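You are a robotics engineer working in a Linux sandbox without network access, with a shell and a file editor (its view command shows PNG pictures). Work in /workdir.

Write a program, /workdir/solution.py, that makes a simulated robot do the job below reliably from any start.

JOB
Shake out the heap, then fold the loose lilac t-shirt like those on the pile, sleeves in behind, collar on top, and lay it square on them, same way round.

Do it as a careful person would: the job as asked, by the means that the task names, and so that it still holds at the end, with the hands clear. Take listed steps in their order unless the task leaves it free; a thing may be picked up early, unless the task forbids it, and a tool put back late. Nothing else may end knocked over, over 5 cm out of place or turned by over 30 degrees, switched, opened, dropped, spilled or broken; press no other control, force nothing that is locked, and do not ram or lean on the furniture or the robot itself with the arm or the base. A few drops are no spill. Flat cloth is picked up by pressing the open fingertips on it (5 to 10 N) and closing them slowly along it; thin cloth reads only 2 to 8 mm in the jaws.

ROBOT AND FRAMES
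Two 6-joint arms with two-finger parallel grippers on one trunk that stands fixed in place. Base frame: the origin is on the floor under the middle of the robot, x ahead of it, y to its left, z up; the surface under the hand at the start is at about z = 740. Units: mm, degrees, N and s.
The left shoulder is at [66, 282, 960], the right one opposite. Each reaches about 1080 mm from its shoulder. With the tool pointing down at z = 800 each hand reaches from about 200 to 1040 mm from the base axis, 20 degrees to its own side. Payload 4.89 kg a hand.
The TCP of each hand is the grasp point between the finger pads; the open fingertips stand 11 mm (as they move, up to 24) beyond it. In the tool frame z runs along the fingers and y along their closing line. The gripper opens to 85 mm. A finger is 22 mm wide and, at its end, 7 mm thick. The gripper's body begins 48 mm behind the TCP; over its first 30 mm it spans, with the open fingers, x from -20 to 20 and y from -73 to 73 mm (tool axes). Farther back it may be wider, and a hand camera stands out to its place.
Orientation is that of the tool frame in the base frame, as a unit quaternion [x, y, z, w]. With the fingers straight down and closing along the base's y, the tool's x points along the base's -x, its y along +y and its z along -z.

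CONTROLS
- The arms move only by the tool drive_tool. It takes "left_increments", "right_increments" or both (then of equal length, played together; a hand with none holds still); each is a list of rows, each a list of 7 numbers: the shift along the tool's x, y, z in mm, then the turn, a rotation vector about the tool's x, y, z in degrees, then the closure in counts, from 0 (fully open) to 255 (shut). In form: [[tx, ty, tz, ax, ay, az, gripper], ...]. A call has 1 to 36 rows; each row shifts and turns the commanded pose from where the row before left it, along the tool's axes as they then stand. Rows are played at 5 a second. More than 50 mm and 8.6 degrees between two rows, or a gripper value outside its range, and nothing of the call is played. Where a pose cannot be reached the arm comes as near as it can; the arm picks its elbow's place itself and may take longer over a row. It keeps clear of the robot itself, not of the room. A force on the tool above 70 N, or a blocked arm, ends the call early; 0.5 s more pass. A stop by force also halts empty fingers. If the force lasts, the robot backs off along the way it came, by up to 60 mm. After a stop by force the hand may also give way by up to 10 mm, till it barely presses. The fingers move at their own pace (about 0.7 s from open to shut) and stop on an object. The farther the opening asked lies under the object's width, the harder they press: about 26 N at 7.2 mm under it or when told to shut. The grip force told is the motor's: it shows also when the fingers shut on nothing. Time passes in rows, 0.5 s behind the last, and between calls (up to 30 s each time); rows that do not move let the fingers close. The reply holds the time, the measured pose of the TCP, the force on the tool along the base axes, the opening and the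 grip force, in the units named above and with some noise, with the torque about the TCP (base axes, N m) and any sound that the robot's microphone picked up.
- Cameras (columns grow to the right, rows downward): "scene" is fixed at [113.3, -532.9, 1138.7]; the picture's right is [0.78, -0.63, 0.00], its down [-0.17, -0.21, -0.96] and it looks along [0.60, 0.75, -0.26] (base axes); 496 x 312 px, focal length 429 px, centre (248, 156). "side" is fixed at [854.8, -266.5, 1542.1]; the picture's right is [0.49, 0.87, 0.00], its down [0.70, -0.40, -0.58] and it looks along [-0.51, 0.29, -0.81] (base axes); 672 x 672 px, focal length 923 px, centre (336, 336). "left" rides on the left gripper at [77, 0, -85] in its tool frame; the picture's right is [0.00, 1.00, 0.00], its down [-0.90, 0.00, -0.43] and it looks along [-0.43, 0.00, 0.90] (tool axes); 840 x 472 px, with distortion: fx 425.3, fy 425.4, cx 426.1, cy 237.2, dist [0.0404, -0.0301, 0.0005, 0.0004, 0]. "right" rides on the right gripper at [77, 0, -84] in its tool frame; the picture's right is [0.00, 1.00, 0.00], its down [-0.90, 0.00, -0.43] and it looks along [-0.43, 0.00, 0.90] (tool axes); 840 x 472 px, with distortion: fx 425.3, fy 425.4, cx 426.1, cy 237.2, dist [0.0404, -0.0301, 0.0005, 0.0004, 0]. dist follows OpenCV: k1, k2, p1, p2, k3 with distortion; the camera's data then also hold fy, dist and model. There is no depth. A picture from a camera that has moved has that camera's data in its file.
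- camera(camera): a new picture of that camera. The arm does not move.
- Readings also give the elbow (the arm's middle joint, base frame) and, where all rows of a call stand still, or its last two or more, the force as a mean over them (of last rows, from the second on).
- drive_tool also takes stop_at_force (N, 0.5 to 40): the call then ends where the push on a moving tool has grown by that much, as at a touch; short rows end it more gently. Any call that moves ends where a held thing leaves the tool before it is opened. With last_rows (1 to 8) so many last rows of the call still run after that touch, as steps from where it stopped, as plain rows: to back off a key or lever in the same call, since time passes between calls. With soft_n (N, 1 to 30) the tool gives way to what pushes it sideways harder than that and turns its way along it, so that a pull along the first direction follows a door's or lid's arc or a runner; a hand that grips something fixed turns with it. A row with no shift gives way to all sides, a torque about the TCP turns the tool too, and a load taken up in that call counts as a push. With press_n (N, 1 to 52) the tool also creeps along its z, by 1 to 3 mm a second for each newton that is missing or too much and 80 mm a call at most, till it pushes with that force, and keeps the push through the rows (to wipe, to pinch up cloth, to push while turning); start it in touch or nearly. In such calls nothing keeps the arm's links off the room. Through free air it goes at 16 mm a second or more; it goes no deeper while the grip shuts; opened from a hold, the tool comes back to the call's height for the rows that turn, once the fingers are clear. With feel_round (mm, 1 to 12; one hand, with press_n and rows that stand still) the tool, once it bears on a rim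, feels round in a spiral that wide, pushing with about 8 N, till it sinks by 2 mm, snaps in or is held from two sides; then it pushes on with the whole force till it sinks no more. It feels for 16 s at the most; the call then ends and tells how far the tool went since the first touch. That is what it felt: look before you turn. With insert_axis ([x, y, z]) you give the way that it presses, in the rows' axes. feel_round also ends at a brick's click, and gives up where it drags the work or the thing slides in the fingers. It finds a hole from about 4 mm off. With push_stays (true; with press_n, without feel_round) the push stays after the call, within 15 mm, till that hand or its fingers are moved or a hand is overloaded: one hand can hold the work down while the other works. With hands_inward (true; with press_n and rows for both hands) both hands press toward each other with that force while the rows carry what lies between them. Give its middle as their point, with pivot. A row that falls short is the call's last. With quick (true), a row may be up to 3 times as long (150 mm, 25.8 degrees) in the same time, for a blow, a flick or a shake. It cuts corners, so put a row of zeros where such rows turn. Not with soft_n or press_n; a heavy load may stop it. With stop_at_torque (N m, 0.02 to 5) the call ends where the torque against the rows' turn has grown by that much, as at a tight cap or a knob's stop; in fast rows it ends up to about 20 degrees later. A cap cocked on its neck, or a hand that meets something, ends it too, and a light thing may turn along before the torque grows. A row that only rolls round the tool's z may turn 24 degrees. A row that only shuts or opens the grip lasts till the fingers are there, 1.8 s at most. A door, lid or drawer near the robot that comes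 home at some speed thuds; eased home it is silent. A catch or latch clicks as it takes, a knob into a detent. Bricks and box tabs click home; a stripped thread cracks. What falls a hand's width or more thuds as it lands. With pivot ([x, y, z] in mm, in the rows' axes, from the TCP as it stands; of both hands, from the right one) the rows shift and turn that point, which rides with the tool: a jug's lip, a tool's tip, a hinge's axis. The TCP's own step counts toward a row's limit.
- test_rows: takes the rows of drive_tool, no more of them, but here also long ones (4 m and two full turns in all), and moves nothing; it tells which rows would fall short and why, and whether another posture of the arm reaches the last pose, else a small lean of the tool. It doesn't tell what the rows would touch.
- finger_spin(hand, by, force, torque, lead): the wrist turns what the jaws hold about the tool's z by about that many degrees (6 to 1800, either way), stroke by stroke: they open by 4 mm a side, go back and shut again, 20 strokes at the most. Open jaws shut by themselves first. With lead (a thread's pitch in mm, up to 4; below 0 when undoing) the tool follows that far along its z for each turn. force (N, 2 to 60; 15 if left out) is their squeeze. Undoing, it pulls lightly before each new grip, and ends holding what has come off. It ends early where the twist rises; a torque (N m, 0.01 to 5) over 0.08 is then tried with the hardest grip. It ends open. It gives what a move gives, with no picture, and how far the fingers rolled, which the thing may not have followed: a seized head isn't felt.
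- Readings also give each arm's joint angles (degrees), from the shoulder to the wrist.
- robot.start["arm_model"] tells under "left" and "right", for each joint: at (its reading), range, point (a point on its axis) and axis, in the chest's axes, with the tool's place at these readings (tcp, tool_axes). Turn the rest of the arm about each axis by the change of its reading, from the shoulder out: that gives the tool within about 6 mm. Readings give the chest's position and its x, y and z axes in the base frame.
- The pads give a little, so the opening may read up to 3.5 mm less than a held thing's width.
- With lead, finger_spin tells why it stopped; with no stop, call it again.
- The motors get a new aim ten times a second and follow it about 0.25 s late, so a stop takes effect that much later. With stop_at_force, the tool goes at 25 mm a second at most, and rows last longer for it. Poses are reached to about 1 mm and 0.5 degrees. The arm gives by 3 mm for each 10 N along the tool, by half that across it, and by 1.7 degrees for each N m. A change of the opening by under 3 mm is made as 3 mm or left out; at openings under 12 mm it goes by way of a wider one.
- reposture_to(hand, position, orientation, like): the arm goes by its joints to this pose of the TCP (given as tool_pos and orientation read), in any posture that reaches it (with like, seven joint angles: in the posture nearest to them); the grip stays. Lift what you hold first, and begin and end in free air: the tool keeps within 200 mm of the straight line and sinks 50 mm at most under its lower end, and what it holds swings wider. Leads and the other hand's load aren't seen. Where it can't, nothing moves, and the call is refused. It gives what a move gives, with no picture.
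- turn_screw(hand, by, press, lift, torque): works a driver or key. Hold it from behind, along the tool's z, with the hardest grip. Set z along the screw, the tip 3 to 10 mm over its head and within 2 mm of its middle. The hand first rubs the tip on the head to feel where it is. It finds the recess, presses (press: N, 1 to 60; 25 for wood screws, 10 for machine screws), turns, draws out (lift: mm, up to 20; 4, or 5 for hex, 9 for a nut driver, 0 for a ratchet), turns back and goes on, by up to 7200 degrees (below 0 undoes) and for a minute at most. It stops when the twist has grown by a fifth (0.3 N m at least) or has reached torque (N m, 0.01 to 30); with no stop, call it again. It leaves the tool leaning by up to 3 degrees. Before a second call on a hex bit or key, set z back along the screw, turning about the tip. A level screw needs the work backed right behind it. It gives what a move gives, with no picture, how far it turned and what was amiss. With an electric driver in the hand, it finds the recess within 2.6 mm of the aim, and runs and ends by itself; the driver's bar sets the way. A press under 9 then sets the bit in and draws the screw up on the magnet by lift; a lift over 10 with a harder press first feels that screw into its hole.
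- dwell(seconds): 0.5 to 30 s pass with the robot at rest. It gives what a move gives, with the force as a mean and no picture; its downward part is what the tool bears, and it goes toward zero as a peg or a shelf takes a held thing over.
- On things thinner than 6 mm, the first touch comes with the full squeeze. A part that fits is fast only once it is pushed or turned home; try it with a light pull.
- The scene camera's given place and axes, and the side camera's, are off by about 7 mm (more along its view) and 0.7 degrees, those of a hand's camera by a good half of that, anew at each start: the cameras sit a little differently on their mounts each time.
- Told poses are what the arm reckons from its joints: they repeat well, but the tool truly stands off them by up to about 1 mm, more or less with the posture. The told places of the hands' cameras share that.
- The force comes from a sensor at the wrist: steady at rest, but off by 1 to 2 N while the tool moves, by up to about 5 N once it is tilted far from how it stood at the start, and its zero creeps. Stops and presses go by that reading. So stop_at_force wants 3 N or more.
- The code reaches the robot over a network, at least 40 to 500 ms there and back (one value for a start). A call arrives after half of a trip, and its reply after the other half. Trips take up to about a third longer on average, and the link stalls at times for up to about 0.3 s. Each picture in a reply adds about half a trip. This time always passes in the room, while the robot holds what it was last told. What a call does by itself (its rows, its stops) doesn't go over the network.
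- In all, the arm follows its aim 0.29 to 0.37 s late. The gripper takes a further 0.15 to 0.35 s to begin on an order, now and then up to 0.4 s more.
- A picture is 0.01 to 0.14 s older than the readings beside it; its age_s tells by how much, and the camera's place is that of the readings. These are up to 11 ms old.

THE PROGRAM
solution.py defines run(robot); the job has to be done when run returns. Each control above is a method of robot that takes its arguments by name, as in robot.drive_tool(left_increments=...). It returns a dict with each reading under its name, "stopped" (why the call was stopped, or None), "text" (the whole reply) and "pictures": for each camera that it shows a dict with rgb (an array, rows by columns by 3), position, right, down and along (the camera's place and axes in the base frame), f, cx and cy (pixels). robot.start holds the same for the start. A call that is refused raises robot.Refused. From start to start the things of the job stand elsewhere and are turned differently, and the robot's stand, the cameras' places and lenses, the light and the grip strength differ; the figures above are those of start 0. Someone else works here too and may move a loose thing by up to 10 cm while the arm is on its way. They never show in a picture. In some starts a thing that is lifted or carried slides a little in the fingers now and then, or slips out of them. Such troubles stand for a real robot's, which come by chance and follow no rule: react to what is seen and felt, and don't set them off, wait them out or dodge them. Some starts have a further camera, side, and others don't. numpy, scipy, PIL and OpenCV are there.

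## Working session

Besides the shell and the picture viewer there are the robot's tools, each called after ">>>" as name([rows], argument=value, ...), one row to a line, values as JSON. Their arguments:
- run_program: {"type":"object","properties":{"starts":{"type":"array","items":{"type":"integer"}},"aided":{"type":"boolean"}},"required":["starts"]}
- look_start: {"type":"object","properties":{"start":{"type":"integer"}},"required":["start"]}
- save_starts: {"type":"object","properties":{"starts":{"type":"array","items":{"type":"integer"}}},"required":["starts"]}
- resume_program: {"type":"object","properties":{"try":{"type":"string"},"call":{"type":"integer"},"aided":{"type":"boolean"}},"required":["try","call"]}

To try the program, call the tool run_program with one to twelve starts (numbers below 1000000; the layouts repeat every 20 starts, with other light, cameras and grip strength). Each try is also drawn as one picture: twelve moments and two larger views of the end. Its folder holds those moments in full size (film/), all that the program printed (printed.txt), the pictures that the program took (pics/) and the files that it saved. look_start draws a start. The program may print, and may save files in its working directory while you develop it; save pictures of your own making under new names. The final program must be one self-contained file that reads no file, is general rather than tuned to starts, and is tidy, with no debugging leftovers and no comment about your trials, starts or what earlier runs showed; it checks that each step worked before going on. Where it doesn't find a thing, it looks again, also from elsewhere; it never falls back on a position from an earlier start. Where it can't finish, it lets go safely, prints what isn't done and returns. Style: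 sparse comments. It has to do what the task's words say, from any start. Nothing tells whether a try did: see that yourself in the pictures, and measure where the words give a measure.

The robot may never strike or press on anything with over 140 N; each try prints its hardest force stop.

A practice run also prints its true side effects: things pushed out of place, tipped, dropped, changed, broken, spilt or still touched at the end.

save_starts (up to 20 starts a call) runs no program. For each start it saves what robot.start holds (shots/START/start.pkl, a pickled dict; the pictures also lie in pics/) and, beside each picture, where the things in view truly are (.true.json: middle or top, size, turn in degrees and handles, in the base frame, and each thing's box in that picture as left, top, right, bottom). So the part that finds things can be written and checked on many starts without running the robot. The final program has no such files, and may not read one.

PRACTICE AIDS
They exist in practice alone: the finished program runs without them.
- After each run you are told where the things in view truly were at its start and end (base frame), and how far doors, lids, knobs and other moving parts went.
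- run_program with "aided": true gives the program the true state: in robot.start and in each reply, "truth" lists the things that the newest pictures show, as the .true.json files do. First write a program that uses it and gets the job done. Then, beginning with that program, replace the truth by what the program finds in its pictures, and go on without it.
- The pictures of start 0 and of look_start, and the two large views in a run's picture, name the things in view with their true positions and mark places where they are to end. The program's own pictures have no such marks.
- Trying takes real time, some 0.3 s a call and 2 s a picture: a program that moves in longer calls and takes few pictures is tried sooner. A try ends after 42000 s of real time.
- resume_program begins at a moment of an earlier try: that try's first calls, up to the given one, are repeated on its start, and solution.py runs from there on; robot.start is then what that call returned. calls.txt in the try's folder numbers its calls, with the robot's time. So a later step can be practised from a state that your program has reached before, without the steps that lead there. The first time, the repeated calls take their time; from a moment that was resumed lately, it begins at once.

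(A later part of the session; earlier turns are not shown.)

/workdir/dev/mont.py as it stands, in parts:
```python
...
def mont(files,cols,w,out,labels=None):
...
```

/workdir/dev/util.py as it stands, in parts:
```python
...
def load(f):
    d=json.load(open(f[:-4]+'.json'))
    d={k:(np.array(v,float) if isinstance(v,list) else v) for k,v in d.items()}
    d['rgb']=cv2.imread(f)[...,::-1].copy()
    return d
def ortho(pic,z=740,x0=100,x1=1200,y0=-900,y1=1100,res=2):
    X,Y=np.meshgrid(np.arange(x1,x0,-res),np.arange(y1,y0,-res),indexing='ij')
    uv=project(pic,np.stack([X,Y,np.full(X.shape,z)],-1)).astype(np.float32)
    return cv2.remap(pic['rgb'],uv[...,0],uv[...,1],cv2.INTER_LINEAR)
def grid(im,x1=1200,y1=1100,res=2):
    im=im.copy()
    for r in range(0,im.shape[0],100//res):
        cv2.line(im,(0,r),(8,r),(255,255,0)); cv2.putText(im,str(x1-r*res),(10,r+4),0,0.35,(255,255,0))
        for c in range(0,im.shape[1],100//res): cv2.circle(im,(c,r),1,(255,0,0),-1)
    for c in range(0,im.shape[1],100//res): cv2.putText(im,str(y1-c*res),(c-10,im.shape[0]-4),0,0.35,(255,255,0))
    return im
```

```bash
cd /workdir; cat dev/p3.py; cat dev/cloth.py; cat dev/jit.py | head -80; cat dev/kin.py; cat dev/util.py
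```

```text
import time
TABLE = 740.0
SIDE = {"left": 1, "right": -1}
LILAC = np.array([0.10, 0.24])


def azimuth(h, p):
    dx, dy = p[0] - 60, p[1] - 420 * SIDE[h]
    return np.degrees(np.arctan2(dy, dx) + SIDE[h] * np.arcsin(min(0.9, 127 / np.hypot(dx, dy))))


def lean(h, p, pitch, roll=0.0):
    return ori(azimuth(h, p), pitch) * Rot.from_euler("z", roll, degrees=True)


def chroma(rgb):
    im = np.log(cv2.GaussianBlur(rgb.astype(np.float32), (0, 0), 1.0) + 4)
    return np.stack([im[..., 0] - im[..., 1], im[..., 2] - im[..., 1]], -1), im.mean(-1)


RES = 2.0
GX, GY = np.meshgrid(np.arange(150, 1250, RES), np.arange(-1000, 900, RES), indexing="ij")


def warp(pic, img, z):
    uv = project(pic, np.stack([GX, GY, np.full(GX.shape, z)], -1)).astype(np.float32)
    return cv2.remap(img, uv[..., 0], uv[..., 1], cv2.INTER_LINEAR)


class Job:
    def __init__(self, robot):
        self.a = Arms(robot)
        self.robot = robot
        self.white = {}
        self.t0 = time.time()
        self.n = 0

    def log(self, s):
        a = self.a
        print(s, 't', a.last['clock'], 'real', round(time.time() - self.t0), 'L', a.pos('left').round(), a.gap('left'), a.force('left'),
              'R', a.pos('right').round(), a.gap('right'), a.force('right'), a.last['stopped'],
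              [l for l in a.last['text'].split('\n') if 'reach' in l or 'sound' in l or 'heard' in l], flush=True)

    def truth(self):
        for t in self.a.seen.get('truth', []):
            if t['name'].startswith('lilac'):
                print('   truth', t['own_corners'], 'neck', t['neck'], 'open', t['lies_open'], 'top', t['top_z'], flush=True)
                return t

    def mask(self, h, pic):
        c, v = chroma(pic["rgb"])
        if h not in self.white:
            m = (warp(pic, np.ones(v.shape, np.float32), TABLE) > .99) & (GX > 420) & (GX < 950) & (GY > -400) & (GY < 850)
            cc, vv = warp(pic, c, TABLE)[m], warp(pic, v, TABLE)[m]
            self.white[h] = np.median(cc[vv > np.percentile(vv, 50)], 0)
        d = c - self.white[h]
        s = d @ LILAC / (LILAC @ LILAC)
        return ((s > 0.5) & (d[..., 0] > -0.02) & (v > np.log(30))).astype(np.float32)

    def cloth(self, hands):
        m = np.zeros(GX.shape, bool)
        for h in hands:
            pic = self.a.look(h)
            m |= warp(pic, self.mask(h, pic), TABLE + 5) > 0.5
        m = cv2.morphologyEx((m & ~self.pile).astype(np.uint8), cv2.MORPH_OPEN, np.ones((3, 3)))
        n, lab, st, _ = cv2.connectedComponentsWithStats(m)
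        m = lab == 1 + np.argmax(st[1:, 4])
        self.n += 1
        cv2.imwrite(f'mask{self.n}.png', m[::-1, ::-1].astype(np.uint8) * 255)
        return np.stack([GX[m], GY[m]], -1)

    def survey(self):
        self.a.go({'left': ([400, 150, 1400], ori(0, -3), 0), 'right': ([400, -400, 1400], ori(0, -3), 0)}, step=90, turn=16, quick=True)
        self.log('survey')

    def pinch(self, spots, opening=0):
        """spots: hand -> (xy, direction of closing line in degrees)"""
        a = self.a
        over, low = {}, {}
        for h, (p, ang) in spots.items():
            az = azimuth(h, p)
            roll = (az + 90 - ang + 90) % 180 - 90
            r = np.hypot(p[0] - 60, p[1] - 420 * SIDE[h])
            tilt = np.clip((r - 880) / 3.5, 0, 30)
            if tilt > 0:
                roll = np.clip(roll, -20, 20)
            rot = lean(h, p, tilt, roll)
            z = TABLE + (20 if p[1] < self.step_y else 0)
            over[h] = ([p[0], p[1], z + 130], rot, opening)
            low[h] = ([p[0], p[1], z + 27], rot, opening)
        a.go(over, step=90, turn=16, quick=True)
        a.go(low, step=35)
        self.log(' low')
        g = np.linspace(opening, 255, self.closing + 1)[1:]
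        rows = [[0, 0, 0, 0, 0, 0, opening]] * 5 + [[0.3 * (-1) ** i, 0, 0, 0, 0, 0, int(k)] for i, k in enumerate(g)] + [[0, 0, 0, 0, 0, 0, 255]] * 2
        a.last = self.robot.drive_tool(**{h + '_increments': rows for h in spots}, press_n=7)
        for h in spots:
            a.grip[h] = 255
        self.log(' pinched')
        a.go({h: (a.pos(h) + [0, 0, 70],) for h in spots}, step=35)
        self.log(' raised')
        return all(a.gap(h) > 0.8 for h in spots)

    def hang(self):
        a = self.a
        top = np.array([max(560, self.near + 220), -60, 1720.0])
        p = a.pos('right')
        mid = np.array([top[0], top[1], 1150])
        a.go({'right': ((p + mid) / 2, lean('right', mid, 10)), 'left': ([420, 420, 1250], ori(-20, 10), 0)},
             {'right': (mid, lean('right', mid, 25))},
             {'right': (top, lean('right', top, 88)), 'left': ([420, 380, 1200], ori(-70, 50))}, step=80, turn=16, quick=True)
        self.log('hung')
        shake = [{'right': (top - [0, 0, 140],)}, {'rows': 1}, {'right': (top,)}, {'rows': 1}] * 3
        a.go(*shake, step=145, quick=True)
        self.log('shaken')
        pic = a.look('left')
        self.truth()
        m = self.mask('left', pic)
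        m = cv2.morphologyEx(m.astype(np.uint8), cv2.MORPH_OPEN, np.ones((3, 3)))
        v, u = np.nonzero(m)
        d = rays(pic, np.stack([u, v], -1)[::3])
        t = d[:, :2] @ (top - pic['position'])[:2] / (d[:, :2] ** 2).sum(1)
        q = pic['position'] + d * t[:, None]
        ok = (np.linalg.norm(q[:, :2] - top[:2], axis=1) < 170) & (q[:, 2] > TABLE - 10)
        length = top[2] - np.percentile(q[ok, 2], 0.1)
        print('   length', length)
        return top, length

    def lay_line(self, top, length):
        a = self.a
        z0 = min(top[2], TABLE + length + 30)
        p0 = np.array([top[0], 20, z0])
        laid = 330
        p1 = np.array([top[0], 20 - laid - 190, max(z0 - laid - 30, TABLE + 100)])
        pitch = lambda p: np.clip((p[2] - 1100) / 6.5, 0, 88)
        a.go({'right': (p0, lean('right', p0, pitch(p0))), 'rows': 3, 'left': ([450, 300, 1200], ori(-40, 25))},
             {'right': (p1, lean('right', p1, pitch(p1))), 'left': ([top[0] + 20, 130, 1130], ori(0, -10))}, step=48, turn=14, quick=True)
        self.log('line')
        pts = self.cloth(['left'])
        self.truth()
        d = np.linalg.norm(pts - p1[:2], axis=1)
        tip = pts[d > d.max() - 10].mean(0)
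        near = pts[np.linalg.norm(pts - tip, axis=1) < 70].mean(0)
        u = (tip - near) / np.linalg.norm(tip - near)
        print('   tip', tip, u)
        return tip - 22 * u, np.degrees(np.arctan2(u[1], u[0])) + 90

    def spread_lay(self, width, depth):
        a = self.a
        yc = min(self.pile_y - 40 - width / 2, -60)
        x1 = self.near + 30
        x0 = min(x1 + depth + 120, 900)
        xs = self.near + 330
        def pose(x, z, w):
            out = {}
            for h in HANDS:
                p = np.array([x, yc + SIDE[h] * w / 2, z])
                out[h] = (p, lean(h, p, np.clip((z - 1000) / 7 + max(0, x - 600) / 10, 0, 80)))
            return out
        zt = TABLE + depth + 130
        w = width - 90
        a.go(pose(xs, 1100, min(w, 450)), pose(xs, zt, w), {'rows': 2}, step=70, turn=16, quick=True)
        self.log('spread')
        f0 = a.force('left') - a.force('right')
        for k in range(7):
            w += 30
            a.go({h: (pose(xs, zt, w)[h][0],) for h in HANDS}, {'rows': 2})
            f = (a.force('left') - a.force('right') - f0)[1] / 2
            self.log(' stretch %d %.1f' % (w, f))
            if f < -2.5 or a.last['stopped']:
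                break
        hi, lo = pose(xs, zt, w), pose(xs, zt - 120, w)
        lo = {h: (lo[h][0],) for h in HANDS}
        a.go(*[lo, {'rows': 1}, hi, {'rows': 1}] * 2, step=145, turn=25, quick=True)
        self.log('shaken')
        a.look('scene')
        self.truth()
        if self.fling:
            a.go(pose(x1 + 150, zt, w), pose(x0, zt, w), {'rows': 1, 'left': (None,)}, pose(x0 - 200, TABLE + 250, w), pose(x1 + 100, TABLE + 80, w), {**pose(x1, TABLE + 60, w), 'step': 50}, step=140, turn=25, quick=True)
        else:
            a.go(pose(x0, zt - 60, w), pose(x0 - 100, TABLE + depth - 60, w), pose(x1 + 80, TABLE + 80, w), pose(x1, TABLE + 60, w), step=60, turn=14, quick=True)
        self.log('laid')
        a.go({h: (None, None, 0) for h in HANDS})
        a.go({h: (a.pos(h) + [0, 0, 120],) for h in HANDS})
        self.survey()
        pts = self.cloth(HANDS)
        return pts, self.truth()

    def by_truth(self, pts, ends):
        spots = {}
        ends = sorted(ends, key=lambda e: -e[1])
        for h, e in zip(HANDS, ends):
            e = np.array(e[:2])
            near = pts[np.linalg.norm(pts - e, axis=1) < 70].mean(0)
            u = (e - near) / max(np.linalg.norm(e - near), 1e-3)
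            spots[h] = (e - 25 * u, np.degrees(np.arctan2(u[1], u[0])) + 90)
        if np.linalg.norm(spots['left'][0] - spots['right'][0]) < 220:
            return False
        return self.pinch(spots)


def run(robot):
    j = Job(robot)
    a = j.a
    T = robot.start['truth']
    pile = [t for t in T if t['name'].startswith('folded')][0]
    c = np.array(pile['centre'])
    k = {445: 0, 510: 4, 535: 7, 499: 13, 509: 15, 487: 19}[int(round(c[1]))]
    j.closing = 10 if k in (0, 7, 15) else 5
    j.fling = k in (4, 7, 19)
    j.near = 245 if k in (0, 4, 13) else 295
    j.step_y = -470 if k in (0, 4, 13) else -425
    yaw = np.radians(pile['yaw'])
    u = (GX - c[0]) * np.cos(yaw) + (GY - c[1]) * np.sin(yaw)
    v = -(GX - c[0]) * np.sin(yaw) + (GY - c[1]) * np.cos(yaw)
    j.pile = (u < 143 + 22) & (u > -300) & (np.abs(v) < 186 + 70)
    j.pile_y = GY[j.pile].min()
    j.survey()
    pts = j.cloth(HANDS)
    mid = pts.mean(0)
    d = np.linalg.norm(pts - mid, axis=1) * (pts[:, 1] < mid[1] + 30)
    tip = pts[np.argmax(d)]
    u = (tip - mid) / d.max()
    a.go({'left': ([420, 420, 1300],), 'right': ([tip[0], tip[1] - 60, 1050],)}, step=90, quick=True)
    if not j.pinch({'right': (tip - 30 * u, np.degrees(np.arctan2(u[1], u[0])) + 90)}):
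        return
    top, length = j.hang()
    spot = j.lay_line(top, length)
    p = a.pos('right')
    p = np.array([p[0], p[1] - 100, max(p[2] - 250, 860)])
    a.go({'right': (p, lean('right', p, 0)), 'left': ([420, 420, 1200],)}, {'right': (None, None, 0)}, step=80, turn=16, quick=True)
    a.go({'right': (a.pos('right') + [0, 0, 80],)})
    if not j.pinch({'right': spot}):
        return
    top, length = j.hang()
    spot = j.lay_line(top, length)
    if not j.pinch({'left': spot}):
        return
    pts, t = j.spread_lay(length - 30, 520)
    if not j.by_truth(pts, t['own_corners'][2:]):
        return
    pts, t = j.spread_lay(720, 600)
    if not j.by_truth(pts, t['own_corners'][:2]):
        return
    pts, t = j.spread_lay(470, 720)
"""Stand-in cloth (single sheet, mm units)."""
import numpy as np, cv2
from scipy.spatial import Delaunay
from jit import jit
HALF=[(0,0),(238,0),(228,430),(268,392),(352,510),(205,635),(84,688),(75,700),(40,686),(0,682)]
POLY=np.array(HALF+[(-x,y) for x,y in HALF[-2:0:-1]],float)

@jit
def detect(x:'D',v:'D',uv:'D',n:'i',T:'I',nt:'i',head:'I',nxt:'I',CI:'I',CD:'D',cap:'i',th:'d',dt:'d',N:'D'):
    for i in range(16384): head[i]=-1
    for i in range(n):
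        a=3*i
        h=(int(x[a]/20.0)&63)*256+(int(x[a+1]/20.0)&31)*8+(int(x[a+2]/20.0)&7)
        nxt[i]=head[h]; head[h]=i
        N[a]=0.0;N[a+1]=0.0;N[a+2]=0.0
    ret=0
    for t in range(0,3*nt,3):
        a=T[t];b=T[t+1];c=T[t+2]
        ax=x[a];ay=x[a+1];az=x[a+2]
        ex=x[b]-ax;ey=x[b+1]-ay;ez=x[b+2]-az
        fx=x[c]-ax;fy=x[c+1]-ay;fz=x[c+2]-az
        nx=ey*fz-ez*fy;ny=ez*fx-ex*fz;nz=ex*fy-ey*fx
        q=nx*nx+ny*ny+nz*nz
        if q<100.0: continue
        l=1.0/sqrt(q);nx*=l;ny*=l;nz*=l
        N[a]+=nx;N[a+1]+=ny;N[a+2]+=nz;N[b]+=nx;N[b+1]+=ny;N[b+2]+=nz;N[c]+=nx;N[c+1]+=ny;N[c+2]+=nz
        ee=ex*ex+ey*ey+ez*ez;ff=fx*fx+fy*fy+fz*fz;ef=ex*fx+ey*fy+ez*fz
        m=th+4.0
        cu=(uv[a]+uv[b]+uv[c])/3.0;cv=(uv[a+1]+uv[b+1]+uv[c+1])/3.0
        for i in range(int((ax+min(0.0,ex,fx)-m)/20.0),int((ax+max(0.0,ex,fx)+m)/20.0)+1):
            for j in range(int((ay+min(0.0,ey,fy)-m)/20.0),int((ay+max(0.0,ey,fy)+m)/20.0)+1):
                for k in range(int((az+min(0.0,ez,fz)-m)/20.0),int((az+max(0.0,ez,fz)+m)/20.0)+1):
                    g=head[(i&63)*256+(j&31)*8+(k&7)]
                    while g>=0:
                        p=3*g;g=nxt[g]
                        du=uv[p]-cu;dv=uv[p+1]-cv
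                        if du*du+dv*dv<400.0: continue
                        px=x[p]-ax;py=x[p+1]-ay;pz=x[p+2]-az
                        d=px*nx+py*ny+pz*nz
                        if abs(d)>m+6.0: continue
                        pe=px*ex+py*ey+pz*ez;pf=px*fx+py*fy+pz*fz
                        u=(ff*pe-ef*pf)/q;w=(ee*pf-ef*pe)/q
                        if u<-0.08 or w<-0.08 or u+w>1.08: continue
                        s=1.0
                        if d<0.0: s=-1.0
                        vn=((v[p]-v[a])*nx+(v[p+1]-v[a+1])*ny+(v[p+2]-v[a+2])*nz)*s
                        if d*s+min(0.0,vn)*dt*1.5>th+1.5 or ret>=cap: continue
                        o=4*ret;CI[o]=p;CI[o+1]=a;CI[o+2]=b;CI[o+3]=c
                        o=8*ret;CD[o]=1.0-u-w;CD[o+1]=u;CD[o+2]=w;CD[o+3]=nx*s;CD[o+4]=ny*s;CD[o+5]=nz*s
                        CD[o+6]=1.0/(1.0+CD[o]*CD[o]+u*u+w*w);CD[o+7]=min(th,d*s+0.6)
                        ret+=1

@jit
def step(x:'D',v:'D',xp:'D',N:'D',n:'i',E:'I',L:'D',ne:'i',B:'I',K:'D',nb:'i',CI:'I',CD:'D',nc:'i',PI:'I',PD:'D',npin:'i',W:'D',dt:'d',ns:'i',air:'d',damp:'d',mu:'d',muc:'d'):
    for i in range(0,3*n,3):
        l=1.0/sqrt(N[i]*N[i]+N[i+1]*N[i+1]+N[i+2]*N[i+2]+1e-9)
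        vn=(v[i]*N[i]+v[i+1]*N[i+1]+v[i+2]*N[i+2])*l
        k=min(0.5,air*abs(vn)*dt*ns)*vn*l; d=1.0-damp*dt*ns
        v[i]=v[i]*d-k*N[i];v[i+1]=v[i+1]*d-k*N[i+1];v[i+2]=v[i+2]*d-k*N[i+2]
    for e in range(ne):
        a=E[2*e];b=E[2*e+1]
        dx=(v[a]-v[b])*0.03;dy=(v[a+1]-v[b+1])*0.03;dz=(v[a+2]-v[b+2])*0.03
        v[a]-=dx;v[a+1]-=dy;v[a+2]-=dz;v[b]+=dx;v[b+1]+=dy;v[b+2]+=dz
    for s in range(ns):
        for i in range(0,3*n,3):
            xp[i]=x[i];xp[i+1]=x[i+1];xp[i+2]=x[i+2]
            x[i]+=v[i]*dt;x[i+1]+=v[i+1]*dt;x[i+2]+=(v[i+2]-9810.0*dt)*dt
        for e in range(0,4*nb,4):
            a=B[e];b=B[e+1];c=B[e+2];f=B[e+3];k0=K[e];k1=K[e+1];k2=K[e+2];k3=K[e+3]
            dx=k0*x[a]+k1*x[b]+k2*x[c]+k3*x[f];dy=k0*x[a+1]+k1*x[b+1]+k2*x[c+1]+k3*x[f+1];dz=k0*x[a+2]+k1*x[b+2]+k2*x[c+2]+k3*x[f+2]
            x[a]-=k0*dx;x[a+1]-=k0*dy;x[a+2]-=k0*dz;x[b]-=k1*dx;x[b+1]-=k1*dy;x[b+2]-=k1*dz
            x[c]-=k2*dx;x[c+1]-=k2*dy;x[c+2]-=k2*dz;x[f]-=k3*dx;x[f+1]-=k3*dy;x[f+2]-=k3*dz
        for e in range(0,2*ne,2):
            a=E[e];b=E[e+1]
            dx=x[a]-x[b];dy=x[a+1]-x[b+1];dz=x[a+2]-x[b+2]
            k=1.0-L[e]/sqrt(dx*dx+dy*dy+dz*dz+1e-6)
            k=max(k*L[e+1],max(k,-1.0)*0.15*L[e+1])
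            dx*=k;dy*=k;dz*=k
            x[a]-=dx;x[a+1]-=dy;x[a+2]-=dz;x[b]+=dx;x[b+1]+=dy;x[b+2]+=dz
        for e in range(nc):
            o=4*e;p=CI[o];a=CI[o+1];b=CI[o+2];c=CI[o+3];o=8*e;k0=CD[o];k1=CD[o+1];k2=CD[o+2];nx=CD[o+3];ny=CD[o+4];nz=CD[o+5]
            dx=x[p]-k0*x[a]-k1*x[b]-k2*x[c];dy=x[p+1]-k0*x[a+1]-k1*x[b+1]-k2*x[c+1];dz=x[p+2]-k0*x[a+2]-k1*x[b+2]-k2*x[c+2]
            d=(CD[o+7]-dx*nx-dy*ny-dz*nz)*0.02
            if d<=0.0: continue
            d+=max(0.0,d-0.02)*20.0
            dx-=xp[p]-k0*xp[a]-k1*xp[b]-k2*xp[c];dy-=xp[p+1]-k0*xp[a+1]-k1*xp[b+1]-k2*xp[c+1];dz-=xp[p+2]-k0*xp[a+2]-k1*xp[b+2]-k2*xp[c+2]
            vn=dx*nx+dy*ny+dz*nz;dx-=vn*nx;dy-=vn*ny;dz-=vn*nz
            d=max(0.0,d-vn*0.5)
            k=min(1.0,muc*min(d,0.01)/sqrt(dx*dx+dy*dy+dz*dz+1e-14));l=CD[o+6]
            dx=(nx*d-dx*k)*l;dy=(ny*d-dy*k)*l;dz=(nz*d-dz*k)*l
            x[p]+=dx;x[p+1]+=dy;x[p+2]+=dz
            x[a]-=k0*dx;x[a+1]-=k0*dy;x[a+2]-=k0*dz;x[b]-=k1*dx;x[b+1]-=k1*dy;x[b+2]-=k1*dz;x[c]-=k2*dx;x[c+1]-=k2*dy;x[c+2]-=k2*dz
        for i in range(0,3*n,3):
            if x[i]>W[1]: x[i]=W[1]
            if x[i+2]<815.0:
                g=2.0;r=1e3;nx=0.0;ny=0.0
                if x[i]<160.0: g=800.0;r=160.0-x[i];nx=1.0
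                elif x[i]>W[0]:
                    g=742.0;r=x[i]-W[0];nx=-1.0
                    if x[i+1]<W[2]: g=762.0;r=W[2]-x[i+1];nx=0.0;ny=1.0
                    dx=(x[i]-W[3])*W[5]+(x[i+1]-W[4])*W[6];dy=(x[i+1]-W[4])*W[5]-(x[i]-W[3])*W[6]
                    if abs(dx)<180.0 and abs(dy)<143.0:
                        g=781.0;r=180.0-abs(dx);k=dx/(abs(dx)+1e-9);nx=k*W[5];ny=k*W[6]
                        if 143.0-abs(dy)<r: r=143.0-abs(dy);k=dy/(abs(dy)+1e-9);nx=-k*W[6];ny=k*W[5]
                d=g-x[i+2]
                if d>0.0:
                    if r<d:
                        if r<30.0 and d<45.0:
                            k=min(r,0.05);x[i]+=nx*k;x[i+1]+=ny*k;x[i+2]+=k*0.6
                    else:
                        d=min(d,0.5);x[i+2]+=d;dx=x[i]-xp[i];dy=x[i+1]-xp[i+1]
                        k=min(1.0,mu*d/sqrt(dx*dx+dy*dy+1e-14));x[i]-=dx*k;x[i+1]-=dy*k
        for e in range(npin):
            a=PI[e];o=9*e;k=(s+1.0)/ns
            dx=PD[o]+PD[o+3]*k-x[a];dy=PD[o+1]+PD[o+4]*k-x[a+1];dz=PD[o+2]+PD[o+5]*k-x[a+2]
            x[a]+=dx;x[a+1]+=dy;x[a+2]+=dz;PD[o+6]+=dx;PD[o+7]+=dy;PD[o+8]+=dz
        k=1.0/dt
        for i in range(3*n): v[i]=(x[i]-xp[i])*k

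@jit
def raster(P:'D',A:'D',T:'I',nt:'i',Z:'D',O:'D',w:'i',h:'i'):
    for t in range(0,3*nt,3):
        a=T[t];b=T[t+1];c=T[t+2]
        if P[a+2]<20.0 or P[b+2]<20.0 or P[c+2]<20.0: continue
        ex=P[b]-P[a];ey=P[b+1]-P[a+1];fx=P[c]-P[a];fy=P[c+1]-P[a+1];q=ex*fy-ey*fx
        if abs(q)<1e-6: continue
        for j in range(int(max(0.0,min(P[a+1],P[b+1],P[c+1]))),int(min(h-1.0,max(P[a+1],P[b+1],P[c+1])))+1):
            for i in range(int(max(0.0,min(P[a],P[b],P[c]))),int(min(w-1.0,max(P[a],P[b],P[c])))+1):
                px=i-P[a];py=j-P[a+1];u=(px*fy-py*fx)/q;v=(ex*py-ey*px)/q
                if u<-1e-6 or v<-1e-6 or u+v>1.000001: continue
                s=1.0-u-v;z=s*P[a+2]+u*P[b+2]+v*P[c+2];o=j*w+i
                if z<Z[o]:
                    Z[o]=z;o=4*o
                    O[o]=s*A[a]+u*A[b]+v*A[c];O[o+1]=s*A[a+1]+u*A[b+1]+v*A[c+1];O[o+2]=s*A[a+2]+u*A[b+2]+v*A[c+2];O[o+3]=q

def inside(p,poly=POLY): return np.array([cv2.pointPolygonTest(poly.astype(np.float32),(float(a),float(b)),True) for a,b in p])
class Cloth:
    def __init__(s,h=16.0,bend=0.004,air=0.0022,damp=1.0,mu=0.5,muc=0.4):
        s.air,s.damp,s.mu,s.muc=air,damp,mu,muc
        bd=np.concatenate([np.linspace(a,b,max(1,round(np.linalg.norm(b-a)/h)),endpoint=False) for a,b in zip(POLY,np.roll(POLY,-1,0))])
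        g=np.array([((i+0.5*(j%2))*h,j*h*.866) for i in range(-30,30) for j in range(60)])
        uv=np.r_[bd,g[inside(g)>0.55*h]]
        T=Delaunay(uv).simplices; T=T[inside(uv[T].mean(1))>1]
        s.n=n=len(uv); s.uv=np.c_[uv,np.zeros(n)]; ed={}
        for t in T:
            for i in range(3): ed.setdefault(tuple(sorted((t[i],t[(i+1)%3]))),[]).append(t[(i+2)%3])
        keys=list(ed); np.random.RandomState(0).shuffle(keys)
        E=np.array(keys); s.L=np.c_[np.linalg.norm(uv[E[:,0]]-uv[E[:,1]],axis=1),np.full(len(E),0.5)]
        B=[];K=[]
        for k in keys:
            if len(ed[k])==2:
                q=[*k,*ed[k]]; w=np.linalg.svd(np.c_[uv[q],np.ones(4)].T)[2][-1]; B.append(q); K.append(w*np.sqrt(bend))
        c=lambda a:np.ascontiguousarray(np.array(a)*3,np.int32)
        s.T,s.E,s.B,s.K=c(T),c(E),c(B),np.array(K)
        s.x=s.uv+[0,0,742]; s.v=np.zeros((n,3)); s.xp=s.x.copy(); s.N=s.v.copy()
        s.head=np.zeros(16384,np.int32); s.nxt=np.zeros(n,np.int32); s.CI=np.zeros((20000,4),np.int32); s.CD=np.zeros((20000,8))
        s.key=[int(np.argmin(np.linalg.norm(uv-p,axis=1))) for p in ((-238,0),(238,0),(-352,510),(352,510),(0,682))]
    def advance(s,W,pins,goal,dt=0.0005,ns=10):
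        s.nc=detect(s.x,s.v,s.uv,s.n,s.T,len(s.T),s.head,s.nxt,s.CI,s.CD,20000,4.5,dt*ns,s.N)
        PD=np.zeros((len(pins)+1,9)); PD[:-1,:3]=s.x[pins]; PD[:-1,3:6]=goal-s.x[pins]
        step(s.x,s.v,s.xp,s.N,s.n,s.E,s.L,len(s.E),s.B,s.K,len(s.B),s.CI,s.CD,s.nc,(np.r_[pins,0]*3).astype(np.int32),PD,len(pins),W,dt,ns,s.air,s.damp,s.mu,s.muc)
        return -PD[:-1,6:]/ns/dt**2*1e-3*0.15/s.n
if __name__=='__main__':
    import time
    c=Cloth(); print(c.n,len(c.E),len(c.B))
    c.x=c.uv[:,[1,0,2]]*[1,-1,1]+[260,-100,742]
    W=np.array([245,995,-470,500,600,1,0.]); pins=np.array([c.key[2]]); p=c.x[pins].copy(); t=time.time()
    for i in range(1400):
        f=c.advance(W,pins,p+[0,0,min(950,i*1.5)])
        if i%200==199: print(i,c.nc,f.round(2),c.x[c.key].round().tolist(),np.abs(c.v).max().round())
    print(time.time()-t)
"""Tiny Python-subset -> x86-64 compiler (development only)."""
import ast, inspect, ctypes, mmap, struct, textwrap
import numpy as np
IR=[0,1,2,6,8,9,10]; TMP=11
class C:
    def __init__(s,fn):
        t=ast.parse(textwrap.dedent(inspect.getsource(fn))).body[0]
        s.b=bytearray(); s.slot={}; s.ty={}; s.const={}; s.lab={}; s.fix=[]; s.nl=0; s.loops=[]; s.args=[]
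        for a in t.args.args: s.var(a.arg,a.annotation.value); s.args.append(a.arg)
        s.block(t.body); s.b+=b'\xc3'
        for p,l in s.fix: s.b[p:p+4]=struct.pack('<i',s.lab[l]-p-4)
        s.m=mmap.mmap(-1,len(s.b)+64,prot=7); s.m.write(bytes(s.b))
        s.f=ctypes.CFUNCTYPE(None,ctypes.c_void_p)(ctypes.addressof(ctypes.c_char.from_buffer(s.m)))
        s.fr=np.zeros(len(s.slot)+1,np.int64); s.fd=s.fr.view(np.float64)
        for k,v in s.const.items(): s.fd[s.slot[k]]=v
    def __call__(s,*a):
        assert len(a)==len(s.args)
        for i,(n,v) in enumerate(zip(s.args,a)):
            t=s.ty[n]
            if t=='d': s.fd[i]=v
            elif t=='i': s.fr[i]=v
            else:
                assert v.flags.c_contiguous and v.dtype==(np.float64 if t=='D' else np.int32),n
                s.fr[i]=v.ctypes.data
        s.f(s.fr.ctypes.data)
        return int(s.fr[s.slot['ret']]) if 'ret' in s.slot else None
    def var(s,n,t):
        if n not in s.slot: s.slot[n]=len(s.slot); s.ty[n]=t
        assert s.ty[n]==t,(n,t)
        return s.slot[n]*8
    def fc(s,v):
        k='#%r'%float(v); s.const[k]=float(v); return s.var(k,'d')
    def e(s,pre,w,op,r,rm):
        if isinstance(rm,int): x=0;b=rm>>3;tail=bytes([0xc0|(r&7)<<3|rm&7])
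        elif rm[0]=='f': x=b=0;tail=bytes([0x80|(r&7)<<3|7])+struct.pack('<i',rm[1])
        else:
            _,ba,ix,sc,d=rm; x=ix>>3;b=ba>>3;tail=bytes([0x80|(r&7)<<3|4,sc<<6|(ix&7)<<3|ba&7])+struct.pack('<i',d)
        s.b+=pre+bytes([0x40|w<<3|(r>>3)<<2|x<<1|b])+op+tail
    def new(s): s.nl+=1; return s.nl
    def at(s,l): s.lab[l]=len(s.b)
    def jmp(s,l,cc=None):
        s.b+=b'\xe9' if cc is None else bytes([0x0f,0x80|cc]); s.fix.append((len(s.b),l)); s.b+=b'\0\0\0\0'
    def t(s,n):
        if isinstance(n,ast.Constant): return 'd' if isinstance(n.value,float) else 'i'
        if isinstance(n,ast.Name): return s.ty[n.id]
        if isinstance(n,ast.Subscript): return s.ty[n.value.id].lower()
        if isinstance(n,ast.UnaryOp): return s.t(n.operand)
        if isinstance(n,ast.BinOp): return 'd' if isinstance(n.op,ast.Div) or 'd' in (s.t(n.left),s.t(n.right)) else 'i'
        return 'i' if n.func.id=='int' else 'd'
    def addr(s,n,k,f):
        ix=n.slice; d=0
        if isinstance(ix,ast.BinOp) and isinstance(ix.op,ast.Add) and isinstance(ix.right,ast.Constant): d=ix.right.value; ix=ix.left
        s.I(ix,k,f); s.e(b'',1,b'\x8b',TMP,('f',s.slot[n.value.id]*8)); sc=3 if s.ty[n.value.id]=='D' else 2
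        return ('m',TMP,IR[k],sc,d<<sc)
    def I(s,n,k,f=0):
        assert s.t(n)=='i',ast.unparse(n)
        r=IR[k]
        if isinstance(n,ast.Constant): s.e(b'',1,b'\xc7',0,r); s.b+=struct.pack('<i',n.value)
        elif isinstance(n,ast.Name): s.e(b'',1,b'\x8b',r,('f',s.slot[n.id]*8))
        elif isinstance(n,ast.Subscript): s.e(b'',1,b'\x63',r,s.addr(n,k,f))
        elif isinstance(n,ast.UnaryOp): s.I(n.operand,k,f); s.e(b'',1,b'\xf7',3,r)
        elif isinstance(n,ast.Call):
            s.F(n.args[0],f,k); s.e(b'\x66',0,b'\x0f\x3a\x0b',f,f); s.b+=b'\x09'; s.e(b'\xf2',1,b'\x0f\x2c',r,f)
        else:
            s.I(n.left,k,f); s.I(n.right,k+1,f)
            s.e(b'',1,{ast.Add:b'\x03',ast.Sub:b'\x2b',ast.Mult:b'\x0f\xaf',ast.BitAnd:b'\x23'}[type(n.op)],r,IR[k+1])
    def opd(s,n,f,k):
        if isinstance(n,ast.Constant): return ('f',s.fc(n.value))
        if isinstance(n,ast.Name) and s.t(n)=='d': return ('f',s.slot[n.id]*8)
        if isinstance(n,ast.Subscript) and s.t(n)=='d': return s.addr(n,k,f)
        s.F(n,f,k); return f
    def F(s,n,f,k=0):
        if isinstance(n,ast.Constant) or (isinstance(n,(ast.Name,ast.Subscript)) and s.t(n)=='d'): s.e(b'\xf2',0,b'\x0f\x10',f,s.opd(n,f,k))
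        elif s.t(n)=='i': s.I(n,k,f); s.e(b'',0,b'\x0f\x57',f,f); s.e(b'\xf2',1,b'\x0f\x2a',f,IR[k])
        elif isinstance(n,ast.UnaryOp): s.F(n.operand,f,k); s.e(b'\xf2',0,b'\x0f\x59',f,('f',s.fc(-1)))
        elif isinstance(n,ast.BinOp):
            s.F(n.left,f,k); s.e(b'\xf2',0,bytes([15,{ast.Add:0x58,ast.Sub:0x5c,ast.Mult:0x59,ast.Div:0x5e}[type(n.op)]]),f,s.opd(n.right,f+1,k))
        else:
            nm=n.func.id; s.F(n.args[0],f,k)
            if nm=='sqrt': s.e(b'\xf2',0,b'\x0f\x51',f,f)
import numpy as np, pickle
from scipy.spatial.transform import Rotation as Rot
from scipy.optimize import least_squares
M=pickle.load(open('/workdir/shots/0/start.pkl','rb'))['arm_model']
IDX=[0,1,3,4,5,6]
def fk(h,q,pts=False):
    m=M[h]; R=np.eye(3); t=np.zeros(3); P=[]
    for i,j in enumerate(IDX):
        p=np.array(m['point'][j]); ax=np.array(m['axis'][j]); ax=ax/np.linalg.norm(ax)
        P.append(R@p+t+[0,0,960])
        r=Rot.from_rotvec(ax*np.radians(q[i]-m['at'][j])).as_matrix()
        t=R@(p-r@p)+t; R=R@r
    pos=R@np.array(m['tcp'])+t+[0,0,960]; A=R@np.array(m['tool_axes']).T
    return (pos,A,P) if pts else (pos,A)
def home(h): return np.array([M[h]['at'][j] for j in IDX])
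def lims(h):
    r=np.array([M[h]['range'][j] for j in IDX]); return r[:,0],r[:,1]
def ik(h,pos,rot,q0=None):
    q0=home(h) if q0 is None else q0
    lo,hi=lims(h); Rm=rot.as_matrix()
    def f(q):
        p,A=fk(h,q)
        return np.r_[p-pos,Rot.from_matrix(A@Rm.T).as_rotvec(degrees=True)*5]
    s=least_squares(f,np.clip(q0,lo+1e-3,hi-1e-3),bounds=(lo,hi),max_nfev=40,xtol=1e-4)
    return s.x,np.linalg.norm(s.fun)
def track(h,way,q0=None,n=8,verbose=True):
    q=home(h) if q0 is None else q0
    p,A=fk(h,q); r=Rot.from_matrix(A)
    for P,Rr in way:
        P=np.array(P,float); worst=0; dq=0
        v=(r.inv()*Rr).as_rotvec()
        for i in range(1,n+1):
            q2,e=ik(h,p+(P-p)*i/n,r*Rot.from_rotvec(v*i/n),q); worst=max(worst,e); dq=max(dq,np.abs(q2-q).max()); q=q2
        if verbose: print(h,P,np.round(q),'err %.0f worst %.0f dq %.0f'%(e,worst,dq))
        p,r=P,Rr
    return q
import sys, json, glob, os
sys.path.insert(0,'/workdir/dev')
import numpy as np, cv2
from lib import *
from mont import mont
def load(f):
    d=json.load(open(f[:-4]+'.json'))
    d={k:(np.array(v,float) if isinstance(v,list) else v) for k,v in d.items()}
    d['rgb']=cv2.imread(f)[...,::-1].copy()
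    return d
def ortho(pic,z=740,x0=100,x1=1200,y0=-900,y1=1100,res=2):
    X,Y=np.meshgrid(np.arange(x1,x0,-res),np.arange(y1,y0,-res),indexing='ij')
    uv=project(pic,np.stack([X,Y,np.full(X.shape,z)],-1)).astype(np.float32)
    return cv2.remap(pic['rgb'],uv[...,0],uv[...,1],cv2.INTER_LINEAR)
def grid(im,x1=1200,y1=1100,res=2):
    im=im.copy()
    for r in range(0,im.shape[0],100//res):
        cv2.line(im,(0,r),(8,r),(255,255,0)); cv2.putText(im,str(x1-r*res),(10,r+4),0,0.35,(255,255,0))
        for c in range(0,im.shape[1],100//res): cv2.circle(im,(c,r),1,(255,0,0),-1)
    for c in range(0,im.shape[1],100//res): cv2.putText(im,str(y1-c*res),(c-10,im.shape[0]-4),0,0.35,(255,255,0))
    return im
```

```bash
cd /workdir; ls runs/005_start4 runs/005_start4/pics runs/005_start4/film | head -80; cat runs/005_start4/printed.txt | cut -c1-220; cat dev/mont.py
```

```text
runs/005_start4:
calls.txt
film
film.png
mask1.png
mask2.png
mask3.png
mask4.png
mask5.png
mask6.png
pics
printed.txt
solution.py

runs/005_start4/film:
00_0s.png
01_13s.png
02_27s.png
03_48s.png
04_65s.png
05_76s.png
06_83s.png
07_102s.png
08_112s.png
09_140s.png
10_152s.png
11_163s.png

runs/005_start4/pics:
000_left.json
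000_left.png
000_right.json
000_right.png
000_scene.json
000_scene.png
000_side.json
000_side.png
002_left.json
002_left.png
003_right.json
003_right.png
014_left.json
014_left.png
016_left.json
016_left.png
029_left.json
029_left.png
032_left.json
032_left.png
045_scene.json
045_scene.png
051_left.json
051_left.png
052_right.json
052_right.png
063_scene.json
063_scene.png
069_left.json
069_left.png
070_right.json
070_right.png
083_scene.json
083_scene.png
089_left.json
089_left.png
090_right.json
090_right.png
survey t 2.0 real 5 L [ 400.  149. 1400.] 85.0 [ 0.6  0.2 -0.5] R [ 400. -400. 1400.] 85.0 [-0.2  1.1 -0.8] None []
 low t 7.7 real 44 L [ 419.  419. 1299.] 85.0 [ 0.3  0.1 -0.2] R [443. -60. 766.] 85.0 [-0.3  0.7  0. ] None []
 pinched t 12.9 real 307 L [ 419.  419. 1299.] 85.0 [ 0.4  0.1 -0.2] R [444. -60. 766.] 6.6 [ 1.8 -0.3  7. ] None []
 raised t 14.1 real 368 L [ 419.  419. 1299.] 85.0 [-0.1  0.2  0.1] R [444. -60. 833.] 6.6 [ 0.2  0.9 -0.9] None []
hung t 17.8 real 547 L [ 420.  380. 1201.] 85.0 [-2.  -2.1  2.2] R [ 564.  -58. 1719.] 6.3 [0.3 6.7 0.5] None []
shaken t 21.7 real 740 L [ 420.  380. 1201.] 85.0 [-2.1 -2.1  1.8] R [ 560.  -60. 1719.] 6.3 [0.8 6.9 0.2] None []
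   truth [[575.0, 24.0, 1041.0], [610.0, -47.0, 1263.0], [557.0, -49.0, 1691.0], [596.0, -49.0, 1132.0]] neck [519.0, -100.0, 1482.0] open 0.07 top 1751.0
   length 696.7389883464691
line t 26.7 real 978 L [ 578.  129. 1130.] 85.0 [ 0.8  1.1 -0.5] R [ 560. -500. 1107.] 6.3 [ 0.5  1.4 -1. ] None []
   truth [[696.0, 14.0, 742.0], [610.0, -231.0, 766.0], [539.0, -479.0, 1102.0], [583.0, -122.0, 746.0]] neck [511.0, -454.0, 827.0] open 0.22 top 1120.0
   tip [690.36666667  15.83333333] [0.17283146 0.98495141]
 low t 36.7 real 1164 L [ 420.  420. 1200.] 85.0 [ 0.5  0.8 -0.2] R [686.  -4. 766.] 85.0 [ 0.1  0.  -0.4] None []
 pinched t 42.5 real 1375 L [ 420.  420. 1201.] 85.0 [0.8 0.5 0. ] R [686.  -4. 764.] 3.1 [-3.6  1.3  7.7] None []
 raised t 43.7 real 1415 L [ 420.  420. 1200.] 85.0 [ 0.5  0.6 -0.3] R [686.  -5. 831.] 3.1 [ 0.3  0.4 -1.2] None []
hung t 47.7 real 1516 L [ 420.  380. 1200.] 85.0 [-1.8 -1.7  1.9] R [ 561.  -59. 1720.] 3.1 [0.1 5.8 0.4] None []
shaken t 51.5 real 1631 L [ 420.  380. 1200.] 85.0 [-1.7 -2.2  1.9] R [ 560.  -60. 1719.] 3.1 [0.8 6.2 0.1] None []
   truth [[581.0, -51.0, 1726.0], [645.0, -69.0, 1294.0], [558.0, -126.0, 935.0], [602.0, -57.0, 1163.0]] neck [545.0, -49.0, 1020.0] open 0.06 top 1737.0
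   length 772.7942801960214
line t 56.3 real 1747 L [ 579.  130. 1129.] 85.0 [0.3 0.5 0. ] R [ 558. -500. 1183.] 3.1 [ 0.1  1.9 -0.9] None []
   truth [[571.0, -506.0, 1162.0], [599.0, -395.0, 773.0], [537.0, -106.0, 745.0], [577.0, -242.0, 749.0]] neck [513.0, -99.0, 762.0] open 0.2 top 1189.0
   tip [459.73333333 -49.46666667] [-0.51245478  0.85871421]
 low t 59.6 real 1849 L [471. -70. 766.] 85.0 [0.1 0.  0.1] R [ 558. -500. 1183.] 3.1 [ 0.   0.8 -1.3] None []
 pinched t 65.3 real 2023 L [471. -69. 764.] 3.8 [ 1.3 -1.4  5.1] R [ 558. -500. 1183.] 3.1 [ 0.3  1.  -1.4] None []
 raised t 66.5 real 2053 L [471. -69. 831.] 3.8 [ 0.   0.  -0.3] R [ 558. -500. 1183.] 3.1 [ 0.4  0.7 -1.2] None []
spread t 69.9 real 2143 L [ 577.  263. 1389.] 3.8 [-3.5 -5.4  0.8] R [ 576. -392. 1390.] 3.1 [ 0.1  5.7 -0.2] None []
 stretch 682 -0.7 t 71.3 real 2180 L [ 575.  276. 1389.] 3.8 [-3.7 -6.3  0.9] R [ 575. -407. 1390.] 3.1 [0.9 6.3 0.4] None []
 stretch 712 -2.3 t 72.7 real 2212 L [ 575.  291. 1390.] 4.5 [-2.8 -7.7  0.9] R [ 575. -421. 1390.] 3.5 [ 1.   8.1 -0.1] None []
 stretch 742 -6.1 t 74.1 real 2248 L [ 574.  305. 1390.] 5.2 [ -3.6 -11.6   0.5] R [ 574. -436. 1390.] 3.5 [ 1.8 11.8  1.2] None []
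shaken t 76.5 real 2317 L [ 575.  306. 1390.] 5.2 [ -3.2 -11.7   0.1] R [ 575. -436. 1390.] 3.5 [ 1.5 11.9  0.2] None []
   truth [[599.0, -444.0, 1384.0], [643.0, -36.0, 1316.0], [602.0, 288.0, 1151.0], [637.0, 8.0, 1152.0]] neck [619.0, 299.0, 1401.0] open 0.15 top 1418.0
laid t 80.7 real 2451 L [309. 301. 807.] 4.5 [-0.3 -4.3 -0.2] R [ 318. -440.  810.] 3.1 [ 0.5  4.5 -0.9] None ["right hand out of reach, approached as far as the arm can: row 16 (row 16: the arm would meet the robot's bo
survey t 86.6 real 2547 L [ 403.  150. 1399.] 84.7 [-0.1  0.4 -0.2] R [ 403. -401. 1399.] 84.7 [-0.2  0.1 -1.8] None []
   truth [[273.0, -325.0, 743.0], [422.0, 21.0, 754.0], [557.0, 333.0, 743.0], [566.0, 31.0, 747.0]] neck [362.0, 335.0, 768.0] open 0.36 top 794.0
 low t 91.0 real 2557 L [539. 317. 767.] 84.7 [0.  0.3 0. ] R [542.  35. 768.] 84.7 [-0.2  0.3  0. ] None []
 pinched t 102.2 real 2873 L [539. 316. 766.] 4.9 [ 1.1 -0.2  6.6] R [542.  35. 766.] 3.8 [0.  1.4 6.3] None []
 raised t 103.3 real 2910 L [538. 317. 833.] 4.9 [-0.3  0.   0.2] R [542.  35. 833.] 3.8 [-0.3  1.1 -1.4] None []
spread t 107.6 real 3042 L [ 576.  256. 1470.] 3.8 [-3.6 -6.3  1.3] R [ 577. -373. 1470.] 3.8 [ 0.9  6.8 -0.2] None []
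 stretch 660 -2.8 t 109.0 real 3075 L [ 575.  269. 1470.] 4.5 [-3.6 -9.2  1.8] R [ 576. -389. 1470.] 3.8 [ 0.6  9.6 -0.5] None []
shaken t 111.4 real 3138 L [ 575.  270. 1470.] 4.5 [ -3.8 -10.    1.2] R [ 575. -390. 1470.] 3.8 [ 0.8 10.4  0.2] None []
   truth [[576.0, -285.0, 932.0], [580.0, 165.0, 953.0], [593.0, 271.0, 1481.0], [587.0, -391.0, 1485.0]] neck [559.0, -58.0, 1375.0] open 0.12 top 1488.0
laid t 115.6 real 3237 L [307. 273. 808.] 4.5 [ 0.6 -3.7  0.1] R [ 319. -392.  809.] 3.8 [ 0.7  3.6 -0.4] None ["right hand out of reach, approached as far as the arm can: row 16 (row 16: the arm would meet the robot's b
survey t 121.6 real 3284 L [ 399.  148. 1400.] 85.0 [0.1 0.2 0.5] R [ 403. -400. 1399.] 85.0 [-0.2  0.2 -0.8] None []
   truth [[779.0, -303.0, 754.0], [753.0, 176.0, 742.0], [228.0, 219.0, 737.0], [329.0, -423.0, 765.0]] neck [271.0, -83.0, 742.0] open 0.76 top 776.0
 low t 126.0 real 3298 L [734. 158. 767.] 85.0 [-0.2  0.   0.1] R [ 763. -284.  767.] 85.0 [ 0.4  0.5 -0.2] None []
 pinched t 140.4 real 3605 L [735. 158. 766.] 3.8 [-0.1 -1.2  7.4] R [ 763. -283.  764.] 3.1 [-1.3 -0.3  5.9] None []
 raised t 141.6 real 3629 L [734. 158. 833.] 3.5 [-0.2 -0.3 -0.1] R [ 763. -283.  831.] 3.1 [ 0.7  0.7 -1.3] None []
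spread t 145.2 real 3715 L [ 577.  130. 1590.] 3.5 [-4.  -5.2  1.7] R [ 574. -250. 1590.] 3.1 [0.8 5.4 0.1] None []
 stretch 410 -0.7 t 146.6 real 3745 L [ 575.  145. 1590.] 3.5 [-3.9 -5.6  1.9] R [ 575. -264. 1589.] 3.1 [0.8 6.4 0.7] None []
 stretch 440 -0.7 t 148.0 real 3772 L [ 574.  160. 1590.] 3.5 [-4.8 -5.2  2.1] R [ 575. -280. 1590.] 3.1 [0.4 6.8 0.7] None []
 stretch 470 -2.7 t 149.4 real 3797 L [ 575.  175. 1590.] 3.5 [-4.7 -8.   2. ] R [ 575. -295. 1590.] 3.5 [1.  8.  1.1] None []
shaken t 151.8 real 3837 L [ 576.  175. 1589.] 3.5 [-4.5 -7.8  1.7] R [ 575. -295. 1590.] 3.5 [0.7 8.5 0.7] None []
   truth [[592.0, -295.0, 1587.0], [572.0, 176.0, 1584.0], [624.0, 145.0, 1015.0], [603.0, -286.0, 1004.0]] neck [598.0, -38.0, 915.0] open 0.07 top 1596.0
laid t 154.9 real 3897 L [ 874.  176. 1589.] 3.5 [-4.1 -8.1  2.1] R [ 898. -296. 1592.] 3.5 [0.4 8.6 0.8] None ['left hand out of reach, approached as far as the arm can: row 6 (row 6: joint 3 at its end (1 is at the sho
survey t 162.3 real 3980 L [ 402.  149. 1399.] 85.0 [-0.1  0.6 -0.3] R [ 400. -401. 1401.] 84.7 [-0.5  0.8 -0.2] None []
   truth [[799.0, -26.0, 742.0], [892.0, 274.0, 751.0], [999.0, 140.0, 742.0], [916.0, -308.0, 741.0]] neck [934.0, -11.0, 743.0] open 0.24 top 832.0
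import cv2, numpy as np, sys
def mont(files,cols,w,out,labels=None):
    ims=[]
    for k,f in enumerate(files):
        im=cv2.imread(f) if isinstance(f,str) else f
        if im is None: im=np.zeros((100,100,3),np.uint8)
        im=cv2.resize(im,(w,int(im.shape[0]*w/im.shape[1])),interpolation=cv2.INTER_AREA)
        cv2.putText(im,labels[k] if labels else str(k),(4,16),0,0.5,(0,255,255),1)
        ims.append(im)
    h=max(i.shape[0] for i in ims)
    rows=(len(ims)+cols-1)//cols
    M=np.zeros((rows*h,cols*w,3),np.uint8)
    for k,im in enumerate(ims):
        M[(k//cols)*h:(k//cols)*h+im.shape[0],(k%cols)*w:(k%cols+1)*w]=im
    cv2.imwrite(out,M)
if __name__=='__main__':
    import os
    out,cols,w=sys.argv[1],int(sys.argv[2]),int(sys.argv[3])
    fs=sys.argv[4:]
    mont(fs,cols,w,out,['/'.join(f.split('/')[-3::2]) for f in fs])
```

View /workdir/start0/pics/000_side.png

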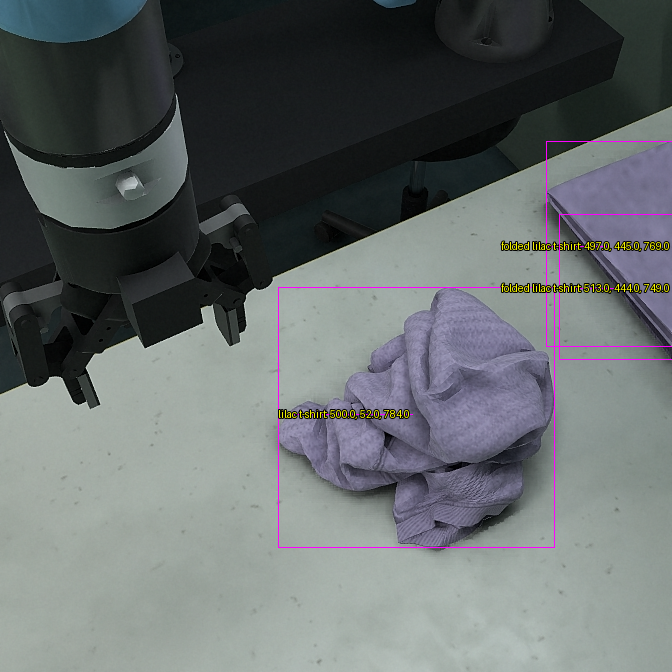

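```bash
cd /workdir/dev; cat > v1.py <<'E'
from util import *
ims=[]
for s in (4,15):
    fs=sorted(glob.glob(f'../runs/005_start{s}/pics/*_left.png'))[-3:]
    for f in fs:
        n=int(os.path.basename(f)[:3])
        L=load(f); R=load(f'../runs/005_start{s}/pics/{n+1:03d}_right.png')
        a=ortho(L,742,150,1100,-650,750,2); b=ortho(R,742,150,1100,-650,750,2)
        w=a.shape[1]; k=int((750+130)/2)
        a[:,k:]=b[:,k:]
        ims.append(grid(a,1100,750)[...,::-1])
mont(ims,2,700,'m.png')
E
python3 v1.py
```

```text
(no output)
```

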